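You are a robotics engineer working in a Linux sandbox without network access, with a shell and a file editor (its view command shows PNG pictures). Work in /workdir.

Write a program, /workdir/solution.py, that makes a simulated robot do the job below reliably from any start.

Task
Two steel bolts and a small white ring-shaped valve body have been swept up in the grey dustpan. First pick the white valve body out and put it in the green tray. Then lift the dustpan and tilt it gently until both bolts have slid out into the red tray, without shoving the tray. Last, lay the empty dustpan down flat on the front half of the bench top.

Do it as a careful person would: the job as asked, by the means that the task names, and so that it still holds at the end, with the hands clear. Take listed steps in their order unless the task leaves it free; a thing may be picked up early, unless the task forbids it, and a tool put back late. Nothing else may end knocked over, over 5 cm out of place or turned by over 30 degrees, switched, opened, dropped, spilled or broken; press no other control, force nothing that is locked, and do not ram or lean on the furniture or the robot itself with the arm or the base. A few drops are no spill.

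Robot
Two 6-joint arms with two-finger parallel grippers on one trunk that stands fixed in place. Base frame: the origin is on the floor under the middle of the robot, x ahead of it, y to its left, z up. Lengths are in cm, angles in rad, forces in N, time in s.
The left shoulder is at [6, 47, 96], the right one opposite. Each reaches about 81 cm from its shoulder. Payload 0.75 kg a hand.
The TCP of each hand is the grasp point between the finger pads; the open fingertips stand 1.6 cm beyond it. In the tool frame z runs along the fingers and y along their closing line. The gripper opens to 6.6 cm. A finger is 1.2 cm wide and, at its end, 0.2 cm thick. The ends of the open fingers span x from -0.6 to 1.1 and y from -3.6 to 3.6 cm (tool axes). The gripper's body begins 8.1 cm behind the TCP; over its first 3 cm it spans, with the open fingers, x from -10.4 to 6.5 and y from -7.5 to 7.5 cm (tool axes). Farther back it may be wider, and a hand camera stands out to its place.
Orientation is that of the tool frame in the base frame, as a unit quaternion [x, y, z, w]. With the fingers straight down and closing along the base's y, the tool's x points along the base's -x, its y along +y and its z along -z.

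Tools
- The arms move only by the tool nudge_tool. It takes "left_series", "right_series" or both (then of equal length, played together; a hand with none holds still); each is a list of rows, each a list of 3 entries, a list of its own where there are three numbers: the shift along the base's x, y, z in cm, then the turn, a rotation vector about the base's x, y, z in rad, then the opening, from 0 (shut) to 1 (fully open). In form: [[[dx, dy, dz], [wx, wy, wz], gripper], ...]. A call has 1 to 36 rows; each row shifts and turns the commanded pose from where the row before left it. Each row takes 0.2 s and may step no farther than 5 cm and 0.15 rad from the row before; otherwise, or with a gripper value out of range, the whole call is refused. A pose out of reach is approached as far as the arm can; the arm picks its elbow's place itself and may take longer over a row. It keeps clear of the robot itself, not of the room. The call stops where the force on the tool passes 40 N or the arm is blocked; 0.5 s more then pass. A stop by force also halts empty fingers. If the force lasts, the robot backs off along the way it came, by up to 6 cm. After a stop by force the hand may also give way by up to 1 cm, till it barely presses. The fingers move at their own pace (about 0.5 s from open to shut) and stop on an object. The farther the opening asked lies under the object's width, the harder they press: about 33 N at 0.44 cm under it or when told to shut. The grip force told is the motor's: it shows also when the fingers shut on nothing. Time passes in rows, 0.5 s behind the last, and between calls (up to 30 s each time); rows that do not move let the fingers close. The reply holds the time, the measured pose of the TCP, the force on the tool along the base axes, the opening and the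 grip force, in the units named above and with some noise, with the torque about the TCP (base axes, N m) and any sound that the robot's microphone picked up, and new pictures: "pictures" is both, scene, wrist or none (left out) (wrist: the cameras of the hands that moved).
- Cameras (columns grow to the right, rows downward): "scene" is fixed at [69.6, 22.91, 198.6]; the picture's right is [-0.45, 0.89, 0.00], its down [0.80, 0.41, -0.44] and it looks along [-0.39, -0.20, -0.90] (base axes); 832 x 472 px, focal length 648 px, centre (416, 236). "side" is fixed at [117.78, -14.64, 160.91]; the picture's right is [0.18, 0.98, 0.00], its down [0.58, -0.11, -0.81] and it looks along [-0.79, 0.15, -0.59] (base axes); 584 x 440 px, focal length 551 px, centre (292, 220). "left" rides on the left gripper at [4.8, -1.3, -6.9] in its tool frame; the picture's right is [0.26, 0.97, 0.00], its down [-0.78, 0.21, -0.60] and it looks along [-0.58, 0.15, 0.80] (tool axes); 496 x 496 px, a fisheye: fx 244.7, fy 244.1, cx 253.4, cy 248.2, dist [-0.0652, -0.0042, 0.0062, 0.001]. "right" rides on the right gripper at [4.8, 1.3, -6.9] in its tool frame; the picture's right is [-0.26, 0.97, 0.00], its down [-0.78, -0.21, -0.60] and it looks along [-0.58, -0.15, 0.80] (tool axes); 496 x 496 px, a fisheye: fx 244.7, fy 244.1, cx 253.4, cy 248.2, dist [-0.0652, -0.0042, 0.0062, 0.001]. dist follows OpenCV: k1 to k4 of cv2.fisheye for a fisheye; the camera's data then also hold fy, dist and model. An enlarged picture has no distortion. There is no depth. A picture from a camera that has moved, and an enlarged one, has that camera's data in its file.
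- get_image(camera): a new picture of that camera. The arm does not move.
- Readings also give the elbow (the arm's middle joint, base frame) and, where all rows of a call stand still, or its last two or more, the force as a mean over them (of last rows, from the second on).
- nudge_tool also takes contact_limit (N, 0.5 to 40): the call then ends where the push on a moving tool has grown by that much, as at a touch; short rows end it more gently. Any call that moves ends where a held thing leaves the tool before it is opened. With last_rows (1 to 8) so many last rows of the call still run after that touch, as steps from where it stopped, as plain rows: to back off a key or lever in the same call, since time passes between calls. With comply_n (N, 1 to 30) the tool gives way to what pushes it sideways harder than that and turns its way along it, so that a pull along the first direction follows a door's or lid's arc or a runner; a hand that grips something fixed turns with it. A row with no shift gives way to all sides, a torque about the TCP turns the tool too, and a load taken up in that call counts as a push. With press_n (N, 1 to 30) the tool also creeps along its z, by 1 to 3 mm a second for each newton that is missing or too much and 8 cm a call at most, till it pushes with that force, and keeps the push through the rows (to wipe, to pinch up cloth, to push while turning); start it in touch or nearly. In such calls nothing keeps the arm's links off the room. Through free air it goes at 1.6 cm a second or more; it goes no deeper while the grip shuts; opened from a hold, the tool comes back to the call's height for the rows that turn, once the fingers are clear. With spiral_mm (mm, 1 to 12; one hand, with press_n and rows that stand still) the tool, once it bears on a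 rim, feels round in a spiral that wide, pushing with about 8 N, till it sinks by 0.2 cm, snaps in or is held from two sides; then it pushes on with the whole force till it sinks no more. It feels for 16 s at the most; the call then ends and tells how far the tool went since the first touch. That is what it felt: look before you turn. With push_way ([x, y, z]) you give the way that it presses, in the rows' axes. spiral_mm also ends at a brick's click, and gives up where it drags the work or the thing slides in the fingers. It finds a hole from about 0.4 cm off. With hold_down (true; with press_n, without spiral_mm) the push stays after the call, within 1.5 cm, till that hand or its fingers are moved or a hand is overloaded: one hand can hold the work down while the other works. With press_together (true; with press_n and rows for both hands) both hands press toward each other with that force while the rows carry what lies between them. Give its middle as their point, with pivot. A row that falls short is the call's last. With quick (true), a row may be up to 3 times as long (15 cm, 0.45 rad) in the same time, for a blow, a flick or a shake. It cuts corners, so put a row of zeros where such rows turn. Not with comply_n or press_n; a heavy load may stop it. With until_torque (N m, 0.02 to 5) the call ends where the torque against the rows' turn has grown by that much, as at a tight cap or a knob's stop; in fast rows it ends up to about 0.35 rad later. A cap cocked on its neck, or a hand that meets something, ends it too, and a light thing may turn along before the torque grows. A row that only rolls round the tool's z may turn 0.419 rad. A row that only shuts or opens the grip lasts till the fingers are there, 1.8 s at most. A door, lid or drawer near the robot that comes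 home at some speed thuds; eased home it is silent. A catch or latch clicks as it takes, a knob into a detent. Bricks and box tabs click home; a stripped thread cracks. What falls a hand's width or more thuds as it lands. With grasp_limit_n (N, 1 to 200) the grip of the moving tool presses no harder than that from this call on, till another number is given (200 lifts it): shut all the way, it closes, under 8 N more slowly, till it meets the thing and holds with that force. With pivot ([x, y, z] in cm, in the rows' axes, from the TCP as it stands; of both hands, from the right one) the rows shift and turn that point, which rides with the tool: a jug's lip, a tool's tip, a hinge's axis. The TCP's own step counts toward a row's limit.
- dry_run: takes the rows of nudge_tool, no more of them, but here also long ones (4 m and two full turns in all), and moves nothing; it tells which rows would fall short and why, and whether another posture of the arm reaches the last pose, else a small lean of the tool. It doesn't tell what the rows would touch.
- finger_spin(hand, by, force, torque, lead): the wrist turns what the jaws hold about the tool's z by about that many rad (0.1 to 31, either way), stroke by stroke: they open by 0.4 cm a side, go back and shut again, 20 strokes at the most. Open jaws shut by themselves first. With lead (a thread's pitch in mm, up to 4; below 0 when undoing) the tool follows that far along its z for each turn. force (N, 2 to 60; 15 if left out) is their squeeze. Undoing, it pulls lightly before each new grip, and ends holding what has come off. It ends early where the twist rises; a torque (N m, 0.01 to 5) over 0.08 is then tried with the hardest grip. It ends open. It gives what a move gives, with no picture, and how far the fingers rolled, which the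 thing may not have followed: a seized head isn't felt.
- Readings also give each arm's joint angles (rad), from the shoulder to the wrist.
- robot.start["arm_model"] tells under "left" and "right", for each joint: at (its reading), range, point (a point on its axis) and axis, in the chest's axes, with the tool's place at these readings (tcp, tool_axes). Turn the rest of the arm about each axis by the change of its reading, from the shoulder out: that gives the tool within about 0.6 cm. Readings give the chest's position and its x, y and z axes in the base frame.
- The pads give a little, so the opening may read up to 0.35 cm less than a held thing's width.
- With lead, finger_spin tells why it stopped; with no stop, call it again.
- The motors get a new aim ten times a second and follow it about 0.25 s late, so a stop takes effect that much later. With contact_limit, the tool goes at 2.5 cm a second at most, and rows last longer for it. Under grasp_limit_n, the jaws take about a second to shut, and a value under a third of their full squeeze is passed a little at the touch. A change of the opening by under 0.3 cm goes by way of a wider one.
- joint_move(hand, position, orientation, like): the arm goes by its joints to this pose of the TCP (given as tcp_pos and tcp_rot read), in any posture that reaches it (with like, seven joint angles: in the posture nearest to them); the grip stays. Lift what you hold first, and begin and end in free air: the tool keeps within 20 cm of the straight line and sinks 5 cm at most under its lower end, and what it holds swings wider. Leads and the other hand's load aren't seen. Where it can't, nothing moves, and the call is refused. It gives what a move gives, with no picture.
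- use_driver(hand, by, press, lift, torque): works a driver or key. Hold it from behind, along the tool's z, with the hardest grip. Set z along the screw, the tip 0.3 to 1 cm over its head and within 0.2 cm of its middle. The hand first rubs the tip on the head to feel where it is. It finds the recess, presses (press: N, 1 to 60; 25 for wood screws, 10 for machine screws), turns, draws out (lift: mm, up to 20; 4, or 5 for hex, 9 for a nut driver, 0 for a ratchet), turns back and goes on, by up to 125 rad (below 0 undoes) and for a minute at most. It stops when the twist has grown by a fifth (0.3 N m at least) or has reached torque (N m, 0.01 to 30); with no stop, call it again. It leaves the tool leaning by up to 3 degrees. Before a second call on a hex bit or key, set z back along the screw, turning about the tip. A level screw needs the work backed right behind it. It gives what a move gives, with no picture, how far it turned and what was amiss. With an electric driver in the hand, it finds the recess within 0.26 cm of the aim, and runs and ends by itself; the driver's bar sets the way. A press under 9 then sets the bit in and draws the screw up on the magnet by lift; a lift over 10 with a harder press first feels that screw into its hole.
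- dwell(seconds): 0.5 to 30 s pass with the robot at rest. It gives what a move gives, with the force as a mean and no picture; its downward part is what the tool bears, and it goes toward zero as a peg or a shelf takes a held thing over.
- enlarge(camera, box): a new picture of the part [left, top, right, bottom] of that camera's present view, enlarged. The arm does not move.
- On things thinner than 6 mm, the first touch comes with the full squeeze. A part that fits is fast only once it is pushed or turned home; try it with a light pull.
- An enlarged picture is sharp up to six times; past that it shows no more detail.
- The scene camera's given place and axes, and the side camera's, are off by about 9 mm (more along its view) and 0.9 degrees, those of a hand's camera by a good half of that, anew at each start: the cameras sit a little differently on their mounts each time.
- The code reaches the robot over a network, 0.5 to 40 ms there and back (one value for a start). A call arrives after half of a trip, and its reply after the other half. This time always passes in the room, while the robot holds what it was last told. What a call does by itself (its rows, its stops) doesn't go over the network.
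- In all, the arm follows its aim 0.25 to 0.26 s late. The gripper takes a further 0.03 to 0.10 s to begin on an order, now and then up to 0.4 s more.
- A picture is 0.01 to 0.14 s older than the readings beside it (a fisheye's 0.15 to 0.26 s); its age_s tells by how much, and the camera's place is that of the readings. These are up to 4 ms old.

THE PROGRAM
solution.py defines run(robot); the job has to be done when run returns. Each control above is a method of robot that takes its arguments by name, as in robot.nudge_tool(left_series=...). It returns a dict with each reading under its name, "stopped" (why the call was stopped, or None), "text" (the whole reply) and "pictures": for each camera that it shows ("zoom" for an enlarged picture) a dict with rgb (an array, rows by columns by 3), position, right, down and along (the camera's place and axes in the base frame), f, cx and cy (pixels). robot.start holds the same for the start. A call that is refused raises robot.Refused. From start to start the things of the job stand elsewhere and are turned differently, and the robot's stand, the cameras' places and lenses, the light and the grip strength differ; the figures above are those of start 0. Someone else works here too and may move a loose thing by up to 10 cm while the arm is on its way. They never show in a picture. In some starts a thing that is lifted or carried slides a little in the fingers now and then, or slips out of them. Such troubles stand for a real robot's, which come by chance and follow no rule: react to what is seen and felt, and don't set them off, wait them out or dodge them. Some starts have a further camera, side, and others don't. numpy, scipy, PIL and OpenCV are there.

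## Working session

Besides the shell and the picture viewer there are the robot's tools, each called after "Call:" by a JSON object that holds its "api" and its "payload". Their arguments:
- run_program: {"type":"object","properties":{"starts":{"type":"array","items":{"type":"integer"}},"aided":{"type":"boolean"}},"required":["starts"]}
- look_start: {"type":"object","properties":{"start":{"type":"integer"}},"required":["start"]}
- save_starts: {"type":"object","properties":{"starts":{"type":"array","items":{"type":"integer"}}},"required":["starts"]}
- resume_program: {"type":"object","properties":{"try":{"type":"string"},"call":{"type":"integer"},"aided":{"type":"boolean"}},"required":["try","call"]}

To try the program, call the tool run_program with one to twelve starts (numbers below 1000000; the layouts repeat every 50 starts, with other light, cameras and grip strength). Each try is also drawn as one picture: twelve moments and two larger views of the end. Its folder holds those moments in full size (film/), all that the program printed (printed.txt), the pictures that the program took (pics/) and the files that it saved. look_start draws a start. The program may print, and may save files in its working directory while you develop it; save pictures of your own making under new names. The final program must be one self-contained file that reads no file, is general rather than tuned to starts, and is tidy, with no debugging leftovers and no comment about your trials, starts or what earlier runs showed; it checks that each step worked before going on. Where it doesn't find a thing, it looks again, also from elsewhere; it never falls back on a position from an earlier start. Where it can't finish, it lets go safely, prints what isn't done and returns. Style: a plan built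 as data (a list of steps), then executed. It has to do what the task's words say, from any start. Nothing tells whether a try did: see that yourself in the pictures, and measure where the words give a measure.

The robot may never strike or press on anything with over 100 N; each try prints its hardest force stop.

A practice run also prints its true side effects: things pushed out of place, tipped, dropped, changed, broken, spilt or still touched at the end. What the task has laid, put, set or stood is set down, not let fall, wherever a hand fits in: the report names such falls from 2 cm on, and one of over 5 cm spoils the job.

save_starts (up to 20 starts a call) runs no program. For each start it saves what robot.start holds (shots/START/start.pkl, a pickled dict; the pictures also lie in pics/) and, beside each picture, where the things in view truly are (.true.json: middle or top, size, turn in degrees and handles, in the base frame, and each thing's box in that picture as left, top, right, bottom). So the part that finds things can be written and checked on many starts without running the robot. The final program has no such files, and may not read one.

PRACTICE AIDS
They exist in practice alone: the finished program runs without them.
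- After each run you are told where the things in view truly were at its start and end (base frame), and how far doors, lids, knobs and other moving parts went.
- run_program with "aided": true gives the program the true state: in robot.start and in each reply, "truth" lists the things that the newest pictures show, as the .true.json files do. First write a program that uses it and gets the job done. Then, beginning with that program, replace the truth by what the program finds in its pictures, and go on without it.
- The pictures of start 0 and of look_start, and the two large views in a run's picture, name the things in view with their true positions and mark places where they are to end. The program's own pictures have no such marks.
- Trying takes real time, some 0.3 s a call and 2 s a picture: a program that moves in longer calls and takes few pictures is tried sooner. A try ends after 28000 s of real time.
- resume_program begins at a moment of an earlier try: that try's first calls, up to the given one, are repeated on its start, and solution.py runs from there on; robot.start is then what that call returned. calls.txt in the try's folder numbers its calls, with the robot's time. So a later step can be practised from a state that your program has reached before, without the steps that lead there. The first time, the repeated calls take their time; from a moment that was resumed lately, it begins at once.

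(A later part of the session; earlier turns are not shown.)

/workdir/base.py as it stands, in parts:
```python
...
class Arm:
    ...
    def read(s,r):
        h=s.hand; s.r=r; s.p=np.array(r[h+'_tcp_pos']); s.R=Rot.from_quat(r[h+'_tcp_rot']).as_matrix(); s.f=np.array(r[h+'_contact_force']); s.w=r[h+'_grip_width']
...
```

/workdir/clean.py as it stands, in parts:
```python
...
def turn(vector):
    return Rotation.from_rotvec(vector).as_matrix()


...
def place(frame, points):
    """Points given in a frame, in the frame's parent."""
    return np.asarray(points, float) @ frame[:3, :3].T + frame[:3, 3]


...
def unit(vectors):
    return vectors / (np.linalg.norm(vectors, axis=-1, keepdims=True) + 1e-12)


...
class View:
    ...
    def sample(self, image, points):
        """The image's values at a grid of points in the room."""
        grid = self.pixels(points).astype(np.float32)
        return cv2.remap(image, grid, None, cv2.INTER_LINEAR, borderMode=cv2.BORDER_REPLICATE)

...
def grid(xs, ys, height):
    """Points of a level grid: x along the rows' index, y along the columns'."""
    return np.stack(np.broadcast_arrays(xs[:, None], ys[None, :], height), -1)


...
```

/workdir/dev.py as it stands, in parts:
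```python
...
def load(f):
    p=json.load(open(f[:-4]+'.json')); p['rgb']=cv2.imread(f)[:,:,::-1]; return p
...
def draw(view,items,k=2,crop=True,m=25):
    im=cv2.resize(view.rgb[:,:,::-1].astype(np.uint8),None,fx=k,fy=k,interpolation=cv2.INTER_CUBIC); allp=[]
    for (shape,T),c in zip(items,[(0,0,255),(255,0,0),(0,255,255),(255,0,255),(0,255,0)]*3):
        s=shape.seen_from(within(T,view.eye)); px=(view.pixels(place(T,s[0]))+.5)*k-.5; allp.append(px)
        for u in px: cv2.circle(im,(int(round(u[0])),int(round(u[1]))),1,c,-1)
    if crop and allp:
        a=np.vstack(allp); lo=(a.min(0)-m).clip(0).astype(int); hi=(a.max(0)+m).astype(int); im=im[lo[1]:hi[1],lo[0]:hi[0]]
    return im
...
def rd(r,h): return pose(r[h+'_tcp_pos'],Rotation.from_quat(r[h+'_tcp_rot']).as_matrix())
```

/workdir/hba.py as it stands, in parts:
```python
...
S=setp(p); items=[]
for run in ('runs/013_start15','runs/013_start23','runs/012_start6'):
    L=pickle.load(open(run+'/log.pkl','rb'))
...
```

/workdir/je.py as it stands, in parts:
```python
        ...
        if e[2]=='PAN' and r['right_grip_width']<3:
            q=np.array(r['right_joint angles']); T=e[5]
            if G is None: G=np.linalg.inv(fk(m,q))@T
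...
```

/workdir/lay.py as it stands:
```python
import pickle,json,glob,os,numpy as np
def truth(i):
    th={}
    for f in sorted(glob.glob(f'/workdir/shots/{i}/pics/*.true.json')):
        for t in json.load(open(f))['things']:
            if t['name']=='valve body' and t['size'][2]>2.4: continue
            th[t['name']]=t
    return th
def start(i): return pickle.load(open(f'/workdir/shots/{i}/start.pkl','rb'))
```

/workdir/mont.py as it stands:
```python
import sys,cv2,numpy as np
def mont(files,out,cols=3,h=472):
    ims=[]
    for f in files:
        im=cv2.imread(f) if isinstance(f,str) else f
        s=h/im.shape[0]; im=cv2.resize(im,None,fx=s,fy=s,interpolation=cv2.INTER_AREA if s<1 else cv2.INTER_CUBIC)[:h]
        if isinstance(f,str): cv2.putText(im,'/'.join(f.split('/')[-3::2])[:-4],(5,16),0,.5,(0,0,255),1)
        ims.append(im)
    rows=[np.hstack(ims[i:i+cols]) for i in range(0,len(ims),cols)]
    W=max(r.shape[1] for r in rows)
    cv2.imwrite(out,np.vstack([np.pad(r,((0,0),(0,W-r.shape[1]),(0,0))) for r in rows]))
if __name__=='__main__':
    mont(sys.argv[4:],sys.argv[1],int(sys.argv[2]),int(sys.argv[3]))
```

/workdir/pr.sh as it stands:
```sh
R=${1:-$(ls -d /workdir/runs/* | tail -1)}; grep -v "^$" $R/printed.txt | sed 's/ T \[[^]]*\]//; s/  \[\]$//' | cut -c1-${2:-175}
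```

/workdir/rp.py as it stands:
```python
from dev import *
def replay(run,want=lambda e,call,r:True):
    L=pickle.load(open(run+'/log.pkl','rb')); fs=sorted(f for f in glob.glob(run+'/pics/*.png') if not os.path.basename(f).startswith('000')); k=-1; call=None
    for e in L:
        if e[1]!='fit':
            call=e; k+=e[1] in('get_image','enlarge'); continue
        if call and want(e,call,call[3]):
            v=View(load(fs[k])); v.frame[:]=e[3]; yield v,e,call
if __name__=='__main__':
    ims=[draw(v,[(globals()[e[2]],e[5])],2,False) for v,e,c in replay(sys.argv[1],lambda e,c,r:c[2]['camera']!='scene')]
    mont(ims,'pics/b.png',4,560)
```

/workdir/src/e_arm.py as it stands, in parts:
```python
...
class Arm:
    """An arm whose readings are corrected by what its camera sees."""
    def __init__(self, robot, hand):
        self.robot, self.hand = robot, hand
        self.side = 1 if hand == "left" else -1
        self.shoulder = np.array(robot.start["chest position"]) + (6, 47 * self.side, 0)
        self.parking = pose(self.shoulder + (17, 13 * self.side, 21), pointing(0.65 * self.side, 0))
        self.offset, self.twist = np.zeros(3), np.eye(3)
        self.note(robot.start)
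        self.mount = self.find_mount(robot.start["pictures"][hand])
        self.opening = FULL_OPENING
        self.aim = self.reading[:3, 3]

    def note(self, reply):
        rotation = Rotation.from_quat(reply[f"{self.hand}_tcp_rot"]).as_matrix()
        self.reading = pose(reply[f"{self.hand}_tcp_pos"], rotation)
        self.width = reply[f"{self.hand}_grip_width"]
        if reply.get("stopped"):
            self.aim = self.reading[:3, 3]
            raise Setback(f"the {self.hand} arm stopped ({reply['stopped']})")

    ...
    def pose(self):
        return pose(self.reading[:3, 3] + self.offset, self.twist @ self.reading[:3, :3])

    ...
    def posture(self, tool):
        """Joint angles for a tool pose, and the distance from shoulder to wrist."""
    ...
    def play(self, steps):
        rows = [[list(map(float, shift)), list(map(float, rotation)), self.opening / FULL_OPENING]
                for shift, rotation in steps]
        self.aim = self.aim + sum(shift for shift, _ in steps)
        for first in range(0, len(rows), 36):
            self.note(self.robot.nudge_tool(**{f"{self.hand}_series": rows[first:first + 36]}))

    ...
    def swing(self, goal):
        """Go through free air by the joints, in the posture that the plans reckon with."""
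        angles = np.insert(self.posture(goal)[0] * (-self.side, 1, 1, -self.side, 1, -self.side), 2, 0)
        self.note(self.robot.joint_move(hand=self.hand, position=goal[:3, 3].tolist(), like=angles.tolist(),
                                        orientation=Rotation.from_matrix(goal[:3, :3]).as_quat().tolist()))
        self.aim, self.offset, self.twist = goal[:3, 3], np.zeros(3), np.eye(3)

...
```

View /workdir/runs/014_start2/film.png

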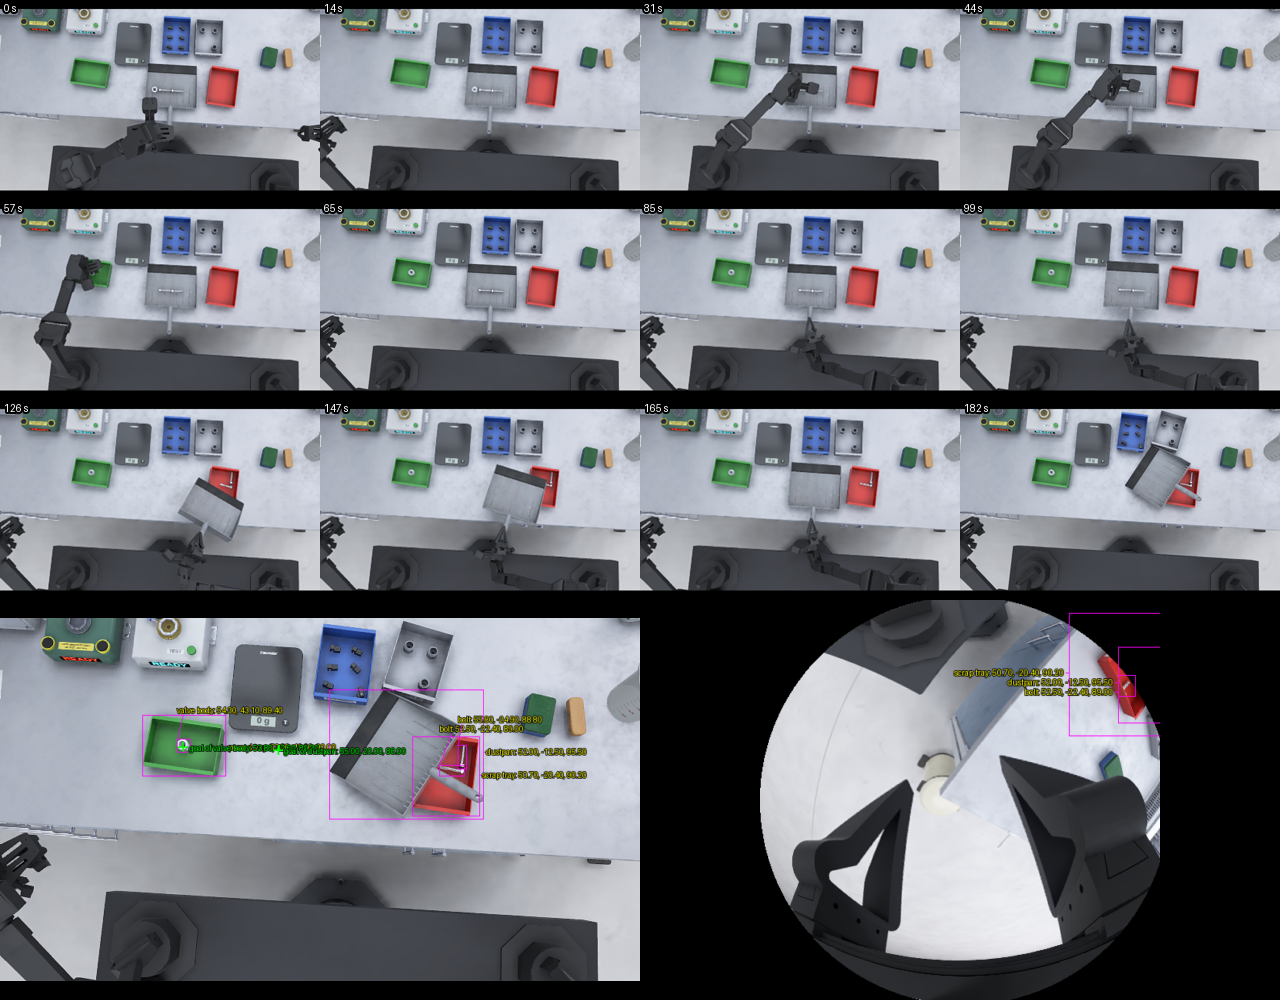

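```bash
cd /workdir; cat > t2.py <<'E'
from rp import *
run='runs/014_start21'
L=pickle.load(open(run+'/log.pkl','rb'))
for e in L:
    if e[0]>=34 and e[1] in('nudge_tool','joint_move'):
        r=e[3]; print(e[0],np.array(r['right_tcp_pos']),np.round(r['right_joint angles'],3).tolist(),np.round(r['right_contact_force']),r['right_wrist_torque'])
    elif e[1]=='fit' and e[2]=='PAN': print('fit',e[5][:3,3]-e[4][:3,3],e[6])
ims=[draw(v,[(globals()[e[2]],e[5])],2,False) for v,e,c in replay(run,lambda e,c,r:c[2]['camera']=='right')]
fs=sorted(glob.glob(run+'/pics/*.png'))
mont(ims+fs[-2:],'pics/b.png',3,560)
E
python3 t2.py
```

```text
fit [5.63 2.27 0.  ] 0.767515923566879
fit [-0.12 -0.21 -1.2 ] 0.8775510204081632
fit [0.74 1.66 0.65] 0.8167539267015707
fit [4.98 1.84 0.  ] 0.8651315789473685
fit [0.04 0.08 0.04] 0.9100169779286927
34 [28.44 -5.9  94.21] [1.489, 0.497, 0.0, 2.037, -1.812, 1.368, 0.997] [1. 2. 5.] [-0.15, 0.42, 0.09]
fit [ 1.96  0.61 -0.25] 0.7267080745341615
36 [28.4  -5.93 94.13] [1.489, 0.499, 0.0, 2.042, -1.815, 1.368, 0.997] [0. 3. 4.] [-0.02, 0.0, -0.14]
37 [35.   -0.48 93.29] [1.356, 0.668, 0.0, 1.712, -1.834, 1.272, 0.822] [ -2. -14.   5.] [0.09, -0.34, -0.23]
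38 [35.05 -0.4  93.1 ] [1.354, 0.668, 0.0, 1.707, -1.824, 1.26, 0.815] [ -3. -10.   2.] [0.04, -0.38, -0.2]
39 [35.14 -0.35 93.19] [1.354, 0.668, 0.0, 1.703, -1.824, 1.26, 0.813] [-2. -8.  0.] [0.01, 0.02, 0.02]
40 [35.12 -0.33 93.26] [1.354, 0.668, 0.0, 1.703, -1.827, 1.26, 0.812] [-0. -1. -3.] [-0.01, 0.38, 0.21]
41 [35.12 -0.33 93.28] [1.354, 0.668, 0.0, 1.703, -1.827, 1.26, 0.813] [ 2. 10. -6.] [-0.06, 0.25, 0.02]
fit [ 0.   -0.06 -0.06] 0.8787878787878788
43 [38.03  3.46 94.58] [1.312, 0.75, 0.0, 1.478, -1.808, 1.203, 0.705] [ -4. -16.   5.] [-0.01, -0.32, -0.22]
44 [38.14  3.74 93.23] [1.312, 0.785, 0.0, 1.456, -1.803, 1.201, 0.689] [ -4. -14.   4.] [-0.01, -0.28, -0.17]
fit [ 0.93  2.42 -0.2 ] 0.7383720930232558
46 [38.8   6.2  93.24] [1.312, 0.853, 0.0, 1.304, -1.758, 1.176, 0.585] [ -5. -17.   5.] [0.05, -0.32, -0.24]
47 [39.07  6.19 93.2 ] [1.307, 0.855, 0.0, 1.299, -1.756, 1.171, 0.581] [ -4. -15.   4.] [0.03, -0.24, -0.33]
48 [39.14  6.22 92.79] [1.306, 0.86, 0.0, 1.297, -1.749, 1.162, 0.583] [-2. -3.  2.] [0.08, -0.06, -0.46]
49 [38.27  6.24 95.08] [1.323, 0.819, 0.0, 1.302, -1.73, 1.185, 0.49] [  4.  13. -14.] [0.01, 0.88, -0.18]
50 [37.89  6.54 96.14] [1.33, 0.803, 0.0, 1.3, -1.733, 1.185, 0.478] [  8.  28. -26.] [-0.17, 1.2, -0.03]
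51 [37.83  6.51 95.99] [1.332, 0.803, 0.0, 1.299, -1.724, 1.183, 0.487] [-2. -4. -0.] [-0.06, 0.36, -0.12]
```

View /workdir/pics/b.png

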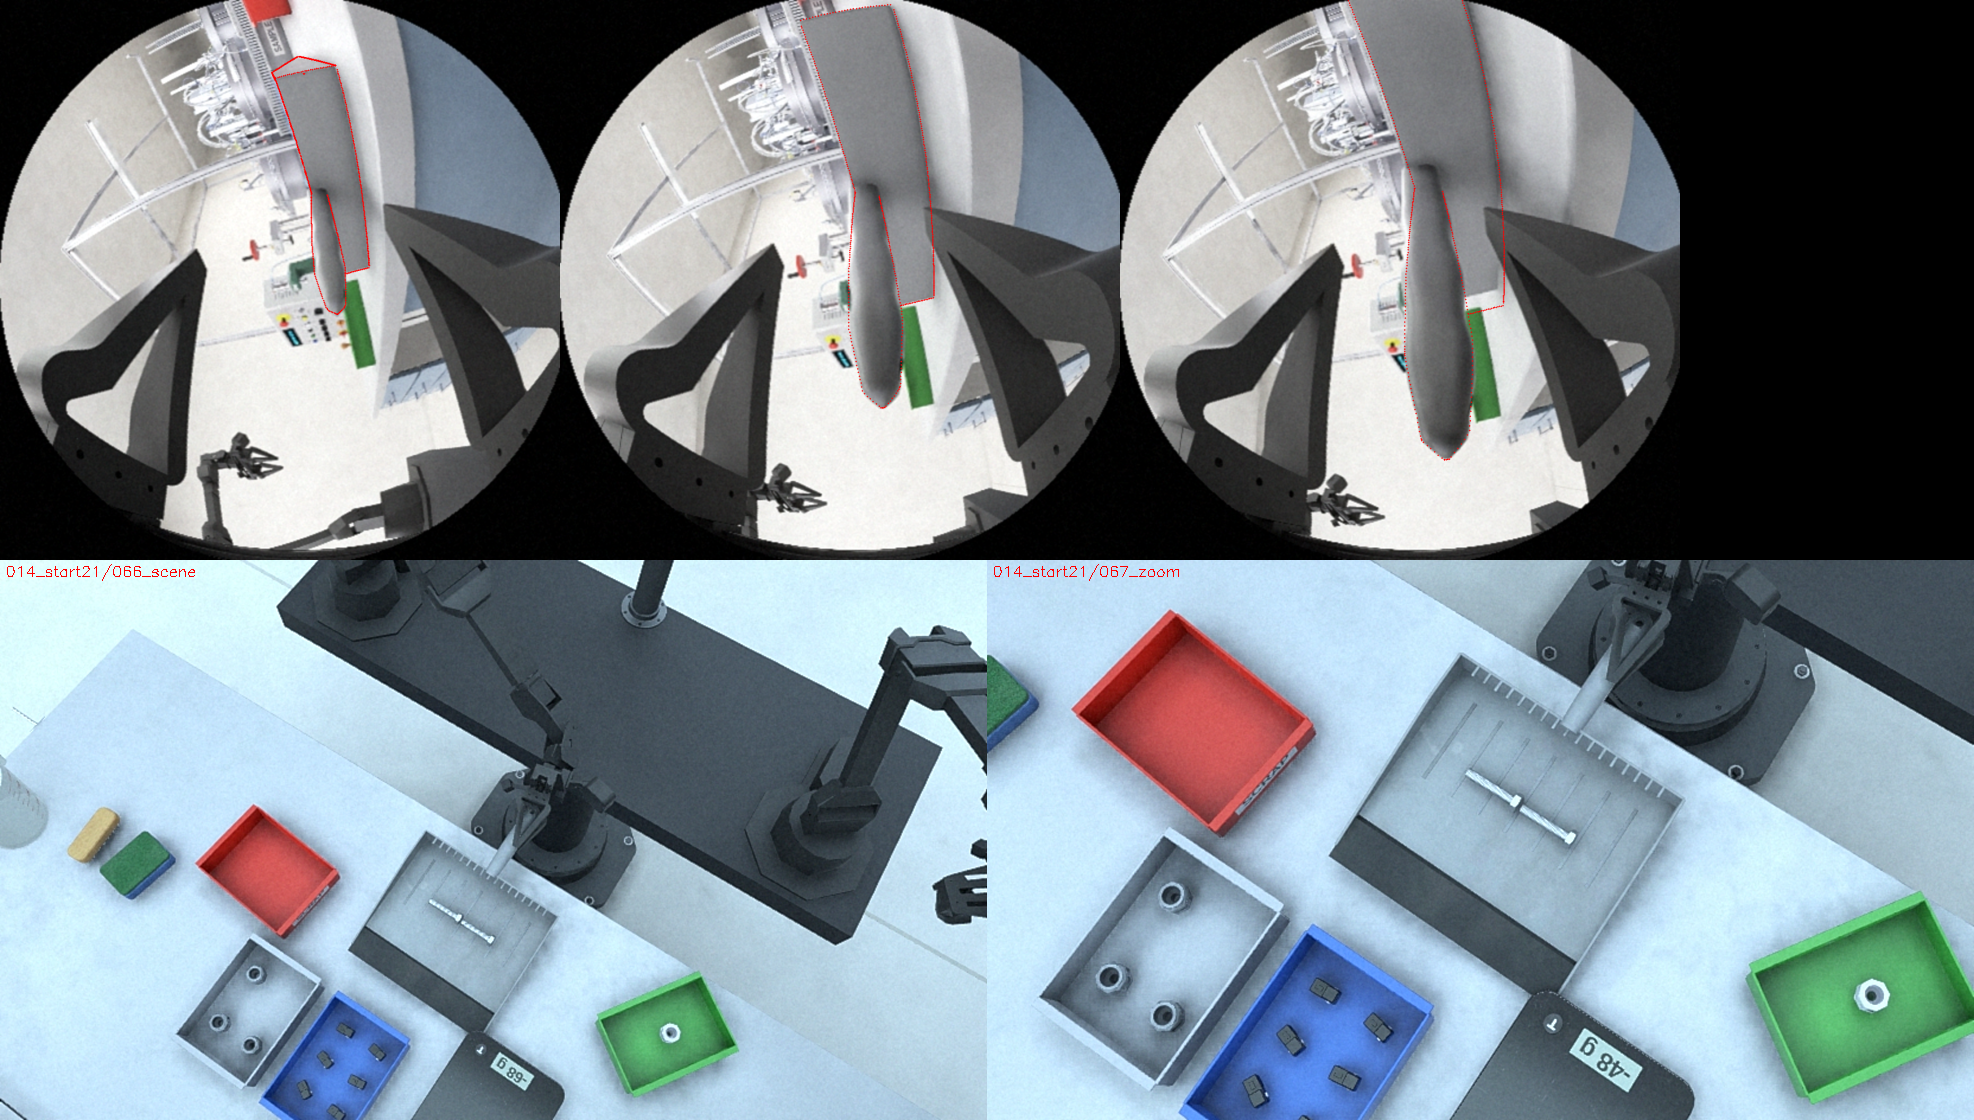

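```bash
cd /workdir; cat > db.py <<'E'
from dev import *
import matplotlib; matplotlib.use('Agg'); import matplotlib.pyplot as plt
class A: pass
def lag(run,h):
    L=pickle.load(open(run+'/log.pkl','rb')); a=A(); side=1 if h=='left' else -1; aim=None; prev=None; out=[]
    for e in L:
        if e[1]=='joint_move' and e[2]['hand']==h: aim=pose(e[2]['position'],Rotation.from_quat(e[2]['orientation']).as_matrix())
        elif e[1]=='nudge_tool' and h+'_series' in e[2] and aim is not None:
            for s,w,g in e[2][h+'_series']: aim=pose(aim[:3,3]+s,turn(w)@aim[:3,:3])
        else: continue
        r=e[3]; a.shoulder=np.array([6,47*side,96.])
        if r['stopped'] or any('reach' in k for k in r): aim=None; prev=None; continue
        qa=Arm.posture(a,aim)[0]; q=Arm.posture(a,rd(r,h))[0]
        if prev is not None: out.append(np.r_[q-prev,qa-q,r[h+'_grip_width']<3,e[0],Arm.posture(a,aim)[1]])
        prev=q
    return np.array(out)
if __name__=='__main__':
    runs=sys.argv[1:]; fig,ax=plt.subplots(4,6,figsize=(20,11))
    for run in runs:
        for k,h in enumerate(('left','right')):
            o=lag(run,h)
            for j in range(6):
                for m in (0,1):
                    s=o[:,12]==m; ax[2*k+m,j].plot(np.arcsinh(o[s,j]/.01),o[s,6+j],'.',label=run[-7:]); ax[2*k+m,j].set_title('%s j%d load%d'%(h,j,m)); ax[2*k+m,j].grid(True); ax[2*k+m,j].set_ylim(-.07,.07)
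    ax[0,0].legend(); plt.tight_layout(); plt.savefig('pics/b.png',dpi=80)
E
python3 db.py runs/014_*; for s in 11 2 7; do sh pr.sh runs/014_start$s 200 | sed -n '/== lift/,$p' | grep -A5 -m1 "w 2\." | cut -c1-120; done
```

```text
  #47 t84 nudge r [0. 0. 0.] -> [37.91  3.17 92.65] F [ 5. 15. -4.] w 2.21 
  #48 t86 nudge r [-1.26  0.02  5.95] -> [36.93  3.26 97.3 ] F [  4.  10. -13.] w 2.29 
  #49 t88 nudge r [-0.28 -0.07  1.3 ] -> [36.59  3.36 98.76] F [  6.  18. -12.] w 2.29 
  #50 enlarge scene dustp [47.5, 4.3, 97.6] y2 t2 z93.7 | bolt [51.2, 7.3, 95.5] y-88 t2 z94.5 | bolt [51.3, 1.3, 95.8] 
     fit PAN [42.22  5.25 94.62][ 1.   0.4 -1.9] d [-0.23 -0.09  0.12] [-1.8  3.8  1.5] share 0.92
     things_in_pan 0
  #50 t90 nudge r [0. 0. 0.] -> [31.36  7.29 94.35] F [ -2. -11.   3.] w 2.19 
  #51 t93 nudge r [-1.25 -0.02  5.96] -> [30.46  7.38 96.95] F [  2.   7. -14.] w 2.24 
  #52 t95 nudge r [-0.35 -0.11  3.36] -> [ 30.14   7.39 100.4 ] F [  1.   0. -11.] w 2.25 
  #53 enlarge scene dustp [42.8, 4.6, 97.5] y2 t2 z93.7 | bolt [46.5, 7.6, 95.4] y-87 t2 z94.5 | bolt [46.7, 1.7, 95.6] 
     fit PAN [39.06  4.11 94.43][ 2.9  1.  -1.7] d [-0.12  0.21 -0.  ] [-1.5  4.3  2.5] share 0.90
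     things_in_pan 0
  #45 t82 nudge r [0. 0. 0.] -> [38.71 -1.99 92.45] F [1. 5. 1.] w 2.2 
  #46 t84 nudge r [-1.25 -0.01  5.95] -> [37.65 -2.07 95.71] F [  3.   6. -12.] w 2.19 
  #47 t86 nudge r [-0.19  0.07  2.69] -> [37.59 -2.07 98.15] F [  2.   4. -13.] w 2.19 
  #48 enlarge scene dustp [47.9, -1.2, 97.7] y0 t3 z93.6 | bolt [51.8, 1.7, 96.0] y-90 t4 z95.1 | bolt [51.8, -4.3, 96.0
     fit PAN [42.49 -0.99 94.48][-0.1 -3.1  0.6] d [ 0.08 -0.1   0.46] [ 1.1 -0.4 -0.3] share 0.92
     things_in_pan (3.2, array([ 7.8, -5.1]), array([8.6, 5.5]))Traceback (most recent call last):
  File "/workdir/db.py", line 2, in <module>
    import matplotlib; matplotlib.use('Agg'); import matplotlib.pyplot as plt
    ^^^^^^^^^^^^^^^^^
ModuleNotFoundError: No module named 'matplotlib'
```

View /workdir/pics/b.png

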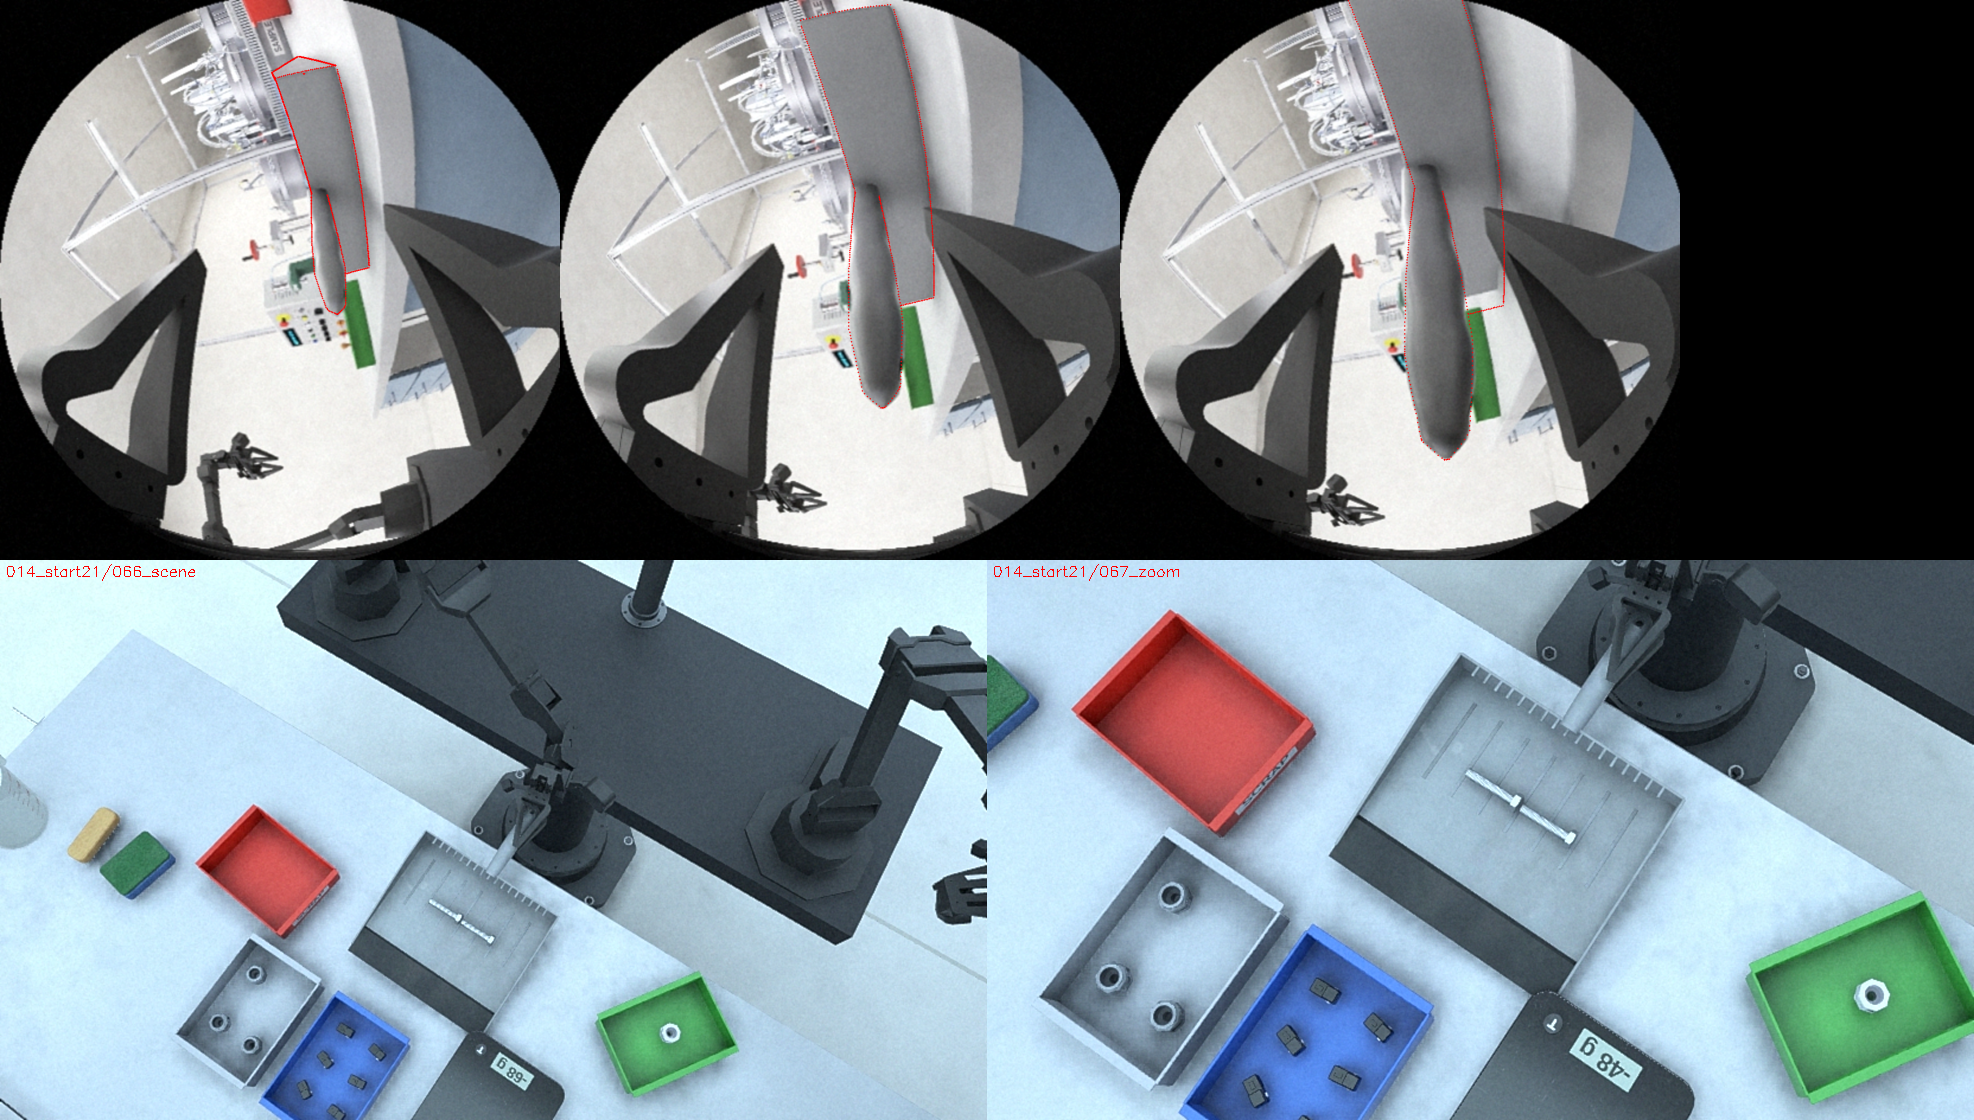

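```bash
cd /workdir; python3 - <<'E'
s=open('db.py').read()
s=s.replace("import matplotlib; matplotlib.use('Agg'); import matplotlib.pyplot as plt\n","")
s=s[:s.index("if __name__")]+'''if __name__=='__main__':
    for h,m in (('left',None),('right',0),('right',1)):
        print(h,m,'bias/band/resid in mrad')
        for run in sys.argv[1:]:
            o=lag(run,h); row=''
            if m is not None: o=o[o[:,12]==m]
            for j in range(6):
                s=abs(o[:,j])>.012; Am=np.c_[np.ones(s.sum()),np.sign(o[s,j])]
                c=np.linalg.lstsq(Am,o[s,6+j],rcond=None)[0]; row+=' | %3.0f %3.0f %2.0f'%(*(c*1e3),1e3*np.std(Am@c-o[s,6+j]))
            print(run[-7:],row)
'''
open('db.py','w').write(s)
E
python3 db.py runs/014_* 2>/dev/null; for s in 8 21; do sh pr.sh runs/014_start$s 200 | sed -n '/== put/,/== lift/p' | cut -c1-140; done
```

```text
left None bias/band/resid in mrad
_start1  |   0   4  1 | -15  10  6 |  -6   8  8 |   2   1  1 |   1   5  3 |  -1   2  5
start10  |   1   4  2 | -24  15 12 |  -6   7  4 |  -1   1  1 |  -2   3  4 |   2   2  2
start11  |   1   2  1 | -21  16  6 |  -8   8  4 |  -3   3  4 |   1   5  4 |   1   3  3
_start2  |   0   5  1 | -21  13 10 |  -6   6 14 |  -1   3  1 |   2   2  8 |   1   3  1
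start21  |  -2   3  1 | -16  16  5 | -11   9  9 |  -3   4  4 |   3   6  6 |  -2   4  4
_start4  |   1   4  1 | -21  14  8 |  -6   3 11 |  -2   2  5 |  -0   3  7 |   2   3  5
_start7  |  -2   2  1 | -32  17  9 |   2   2 13 |  -1   3  0 |  -5   3  6 |   1   2  1
_start8  |  -0   3  2 | -21  16  9 |  -3   5  4 |   0   2  2 |  -4   4  5 |  -1   6  3
right 0 bias/band/resid in mrad
_start1  |  -1   3  2 | -15  14  7 |  -5   8  3 |  -5   4  4 |   3   2  1 |   2   0  3
start10  |   1   4  1 | -15  14  9 |  -2   6  4 |  -4   4  3 |   2   2  3 |   4   4  4
start11  |   1   4  0 | -27  23  2 |  -5   5  1 |  -7   3  2 |   3   6  1 |   2   3  3
_start2  |  -1   4  2 | -19  15 11 |  -4   5  1 |  -7   4  4 |   2   4  3 |   3   2  4
start21  |   1   3  0 |  -3  -3  4 |  -6   7  3 |  -5   2  4 |   1   3  4 |   2   5  2
_start4  |   1   4  2 |  -5   1  3 |  -7   7  2 |  -2   3  5 |   1   3  4 |   1   2  3
_start7  |   0   3  1 | -18  15  5 |  -6  10  3 |  -3   2  3 |   2   3  3 |  -1   3  2
_start8  |  -0   1  1 | -18  14  4 |  -3   9  2 |  -6   1  4 |  -0   4  2 |  -0   3  3
right 1 bias/band/resid in mrad
_start1  |  -1   2  2 | -29  22  3 |  -7   5  3 | -15   3  5 |   6   5  3 |  -7   3  4
start10  |   1   2  1 | -19  16  7 |  -5   5  3 | -15   4  3 |   8   5  4 |  -3   3  5
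start11  |   1   3  0 | -35  20  8 |  -6   7  0 | -18  -2  4 |   6   6  3 |  -9   2  1
_start2  |  -1   3  1 | -31  22  5 |  -5   7  4 | -16   2  5 |   6   4  3 |  -3   3  4
start21  |   1   1  0 | -46  46 20 |   0   0 nan | -13 -13  0 |   3   3  0 |   2  -2  5
_start4  |   2   2  4 | -30  18 10 |   0   0  0 |  -1   1 10 |  13  -4  7 |  -8   2  4
_start7  |  -2   3  1 | -29  22  5 |  -8   6  2 | -15   2  5 |   3   4  4 |  -8   3  3
_start8  |  -2   3  2 | -21  15  7 |  -6   9  1 | -15   1  4 |   6   5  3 |  -5   2  3
== put the valve body in the green tray
  #19 get_image scene valve [42.7, 1.9, 96.1] y-90 t1 z94.9
     find_tray ('green', '[43.18 32.95 88.  ][85.3  0.   0. ]')
  #20 t42 nudge l [-1.17 31.88 -0.3 ] -> [41.76 33.78 98.22] F [12. -6. -1.] w 2.46 
  #21 t43 nudge l [-0.15  0.19 -1.95] -> [41.35 34.12 96.69] F [ 8. -6.  3.] w 2.46 
  #22 get_image scene valve [41.3, 34.0, 96.1] y-10 t2 z94.9
     find_tray ('green', '[43.18 32.94 88.  ][85.3  0.   0. ]')
  #23 t46 nudge l [ 0.26 -0.16 -5.92] -> [41.6  34.02 91.46] F [ 1. -1.  8.] w 2.46 
  #24 t46 nudge l [ 0.01 -0.06 -0.69] -> [41.49 34.09 90.54] F [-6.  4.  2.] w 2.46 
  #25 t48 nudge l [ 0.12 -0.13 -0.77] -> [41.75 33.87 90.08] F [-3.  0.  8.] w 2.46 
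  #26 t50 nudge l [0. 0. 0.] -> [41.8  33.96 90.1 ] F [2. 0. 2.] w 4.75 
  #27 t52 nudge l [ 0.    0.   10.45] -> [41.77 33.84 98.86] F [ 2. -0. -9.] w 4.75 
  #28 t54 nudge l [ 0.    0.   11.69] -> [ 42.06  33.72 110.82] F [-1. -0. -9.] w 4.75 
  #29 t56 joint l  -> [ 23.47  60.25 116.57] F [8. 6. 6.] w 4.75 
  #30 enlarge scene valve [41.5, 32.9, 89.4] y-9 t0 z88.3 | passe [42.3, 32.6, 90.0] y85 t0 z88.0
     find_tray ('green', '[43.16 31.87 88.  ][85.6  0.   0. ]')
     things_in_tray 7.280000000000001
== lift the dustpan
== put the valve body in the green tray
  #19 get_image scene valve [52.9, 11.9, 95.3] y-90 t4 z94.0 | dustp [48.4, 3.9, 91.2] y1 t0 z88.0 | bolt [52.3, 7.0, 89.2] y-90 t0 z88.4 | 
     find_tray ('green', '[47.38 39.32 88.  ][145.6   0.    0. ]')
  #20 t41 nudge l [-4.57 29.31  0.46] -> [48.69 41.21 96.96] F [18. -1. -1.] w 2.45 
  #21 get_image scene valve [48.6, 41.5, 96.0] y-120 t2 z94.8
     find_tray ('green', '[47.29 39.4  88.  ][145.7   0.    0. ]')
  #22 t44 nudge l [-0.28  0.19 -5.87] -> [48.28 41.52 92.81] F [ 3. -1.  6.] w 2.45 
  #23 t46 nudge l [ 0.13 -0.12 -1.72] -> [48.3  41.5  91.02] F [2. 2. 6.] w 2.45 
  #24 t47 nudge l [ 0.11 -0.1  -0.93] -> [48.36 41.46 90.48] F [-4.  3. 11.] w 2.45 
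  #25 t48 nudge l [0. 0. 0.] -> [48.41 41.37 90.5 ] F [ 2.  2. 13.] w 4.69 
  #26 t50 nudge l [ 0.    0.   10.38] -> [48.45 41.33 98.36] F [ 2.  0. -7.] w 4.76 
  #27 t53 nudge l [ 0.    0.   12.52] -> [ 48.5   41.38 112.46] F [-24.   0. -14.] w 4.76 
  #28 t55 joint l  -> [ 23.35  60.16 116.61] F [ 7.  5. 10.] w 4.76 
  #29 enlarge scene valve [49.0, 41.2, 89.4] y-121 t0 z88.3 | passe [49.6, 40.5, 90.0] y145 t0 z88.0
     find_tray ('green', '[48.44 38.72 88.  ][145.4   0.    0. ]')
     things_in_tray 7.080000000000001
== lift the dustpan
```

```bash
cd /workdir; cat > db2.py <<'E'
from dev import *
class A: pass
def moves(run,h):
    L=pickle.load(open(run+'/log.pkl','rb')); a=A(); side=1 if h=='left' else -1; aim=None; prev=None; a.shoulder=np.array([6,47*side,96.])
    for e in L:
        path=[]
        if e[1]=='joint_move' and e[2]['hand']==h: aim=pose(e[2]['position'],Rotation.from_quat(e[2]['orientation']).as_matrix())
        elif e[1]=='nudge_tool' and h+'_series' in e[2] and aim is not None:
            path=[Arm.posture(a,aim)[0]]
            for s,w,g in e[2][h+'_series']: aim=pose(aim[:3,3]+s,turn(w)@aim[:3,:3]); path.append(Arm.posture(a,aim)[0])
        else: continue
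        r=e[3]
        if r['stopped'] or any('reach' in k for k in r): aim=None; prev=None; continue
        q=Arm.posture(a,rd(r,h))[0]
        if path and prev is not None: yield prev,np.array(path),q,h=='right' and r[h+'_grip_width']<3,e[0],rd(r,h),a
        prev=q
rows=[]
for ri,run in enumerate(sys.argv[1:]):
    for hi,h in enumerate(('left','right')):
        for prev,path,q,load,n,T,a in moves(run,h):
            k=max(0,len(path)*2//3-1); d=path[-1]-path[k]
            wr=place(T,-20*Z)-a.shoulder; r=np.hypot(*wr[:2]); rt=(T[:3,3]-a.shoulder)[:2]@unit(wr[:2])
            rows.append(np.r_[ri,hi,load,r,rt,q-prev,d,path[-1]-q,n,q[1]])
R=np.array(rows)
for j in (1,2):
  for sg in (-1,1):
    s=(R[:,5+j]*sg>.008)&(R[:,11+j]*sg>0); X_=np.c_[np.ones(s.sum()),(R[s,3]-45)/10,R[s,2]]; y=R[s,17+j]*1e3
    c=np.linalg.lstsq(X_,y,rcond=None)[0]; res=y-X_@c
    print('joint',j,sg,s.sum(),c,'sd',y.std().round(1),res.std().round(1),'mad',np.median(abs(res)).round(1),'per run',[round(res[(R[s,0]==ri)&(R[s,1]==hi)].mean()) for ri in range(len(sys.argv)-1) for hi in (0,1) if ((R[s,0]==ri)&(R[s,1]==hi)).any()])
s=(R[:,0]==0)&(R[:,1]==1)
for x in R[s]: print(int(x[23]),int(x[2]),'r%.0f'%x[3],'dq',(x[6:8]*1e3).round(),'end',(x[12:14]*1e3).round(),'gap',(x[18:20]*1e3).round())
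E
python3 db2.py runs/014_*
```

```text
joint 1 -1 96 [-43.82  -8.97  -8.55] sd 12.1 8.2 mad 3.9 per run [4, 1, 1, 1, 3, -7, 2, 0, 9, -35, 3, -10, 6, 1, -2, 2]
joint 1 1 109 [-5.57 -2.75 -2.74] sd 6.3 5.8 mad 2.6 per run [0, 2, -6, 1, 3, -1, -3, 0, 7, 0, 0, -6, -15, 1, 0, -1]
joint 2 -1 98 [-11.65   1.2   -0.34] sd 9.0 9.0 mad 3.9 per run [-8, 0, -2, 4, -4, 1, 1, 1, -7, -1, 3, -1, 25, -3, 3, 0]
joint 2 1 86 [ 1.25 -1.49 -2.64] sd 4.7 4.4 mad 2.6 per run [0, -2, 2, 1, -2, -1, 1, 0, -3, 1, -4, -1, 6, 1, 1, 3]
43 0 r22 dq [-13.   7.] end [0. 0.] gap [-10.  -5.]
45 0 r32 dq [433. 147.] end [136.   5.] gap [-1.  0.]
47 0 r32 dq [5. 1.] end [0. 0.] gap [-6. -0.]
48 0 r36 dq [  84. -162.] end [ 24. -47.] gap [-3. -7.]
50 0 r40 dq [  89. -184.] end [ 20. -40.] gap [  2. -16.]
52 0 r40 dq [ 16. -17.] end [0. 0.] gap [ -3. -13.]
53 1 r40 dq [ 1. -2.] end [0. 0.] gap [ -4. -12.]
54 1 r40 dq [-76.   2.] end [-35.  -3.] gap [-51. -13.]
55 1 r41 dq [-41.  -9.] end [-15.  -3.] gap [-52. -11.]
57 1 r46 dq [  96. -259.] end [ 36. -70.] gap [ -8. -17.]
58 1 r46 dq [51. -7.] end [14. -2.] gap [ -7. -14.]
60 1 r52 dq [ 187. -364.] end [ 39. -75.] gap [ -7. -14.]
61 1 r53 dq [ 14. -13.] end [ 4. -3.] gap [-13.  -7.]
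62 1 r53 dq [0. 1.] end [0. 0.] gap [-21.   2.]
64 1 r52 dq [-191.  -30.] end [-48. -17.] gap [-53. -10.]
65 1 r51 dq [-37.  -2.] end [-10.  -1.] gap [-54. -10.]
67 1 r50 dq [-76. -48.] end [-20. -16.] gap [-53. -12.]
69 1 r48 dq [-79. -39.] end [-18. -10.] gap [-53. -11.]
71 1 r51 dq [215. 167.] end [70. 40.] gap [-6. -1.]
72 1 r52 dq [ 88. -55.] end [ 23. -17.] gap [ -8. -10.]
74 1 r46 dq [-156.  399.] end [-55. 114.] gap [-47.  -1.]
75 1 r45 dq [-40.  12.] end [-20.   2.] gap [-47.  -8.]
77 1 r39 dq [-155.  315.] end [-36.  79.] gap [-46.  -0.]
78 1 r38 dq [-11.   7.] end [-6.  4.] gap [-46.   2.]
80 1 r38 dq [96. 36.] end [37.  4.] gap [-7. -6.]
81 1 r38 dq [36. -4.] end [11. -3.] gap [ -2. -14.]
83 1 r38 dq [ 11. -18.] end [0. 0.] gap [-7. -9.]
85 1 r38 dq [49. -2.] end [17.  0.] gap [-2. -5.]
87 0 r38 dq [ 3. -1.] end [0. 0.] gap [-5. -4.]
88 0 r33 dq [-65. 200.] end [-18.  40.] gap [-37.   5.]
89 0 r33 dq [-32.  10.] end [-14.   3.] gap [-34.   0.]
90 0 r33 dq [-230.  -12.] end [-77. -17.] gap [-38.  -9.]
91 0 r34 dq [-217. -132.] end [-44. -47.] gap [-32. -14.]
```

```bash
cd /workdir; cat > t2.py <<'E'
from rp import *
ims=[]
for run in sorted(glob.glob('runs/014_*'))+['runs/013_start15','runs/013_start23']:
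    it=[x for x in replay(run,lambda e,c,r:c[1]=='enlarge' and e[2]=='PAN')]
    pit=[Rotation.from_matrix(e[5][:3,:3]).as_euler('ZYX',degrees=True)[1] for v,e,c in it]
    col=[]
    for k in (1,int(np.argmin(abs(np.array(pit)-14))),int(np.argmax(pit))):
        v,e,c=it[k]; g=grid(np.arange(0,22,.12),np.arange(-12.5,12.5,.12),1.0)
        col.append(v.sample(v.rgb,place(e[5],g))[:,:,::-1].astype(np.uint8))
    ims.append(np.vstack(col))
cv2.imwrite('pics/b.png',np.hstack(ims))
E
python3 t2.py
```

```text
(no output)
```

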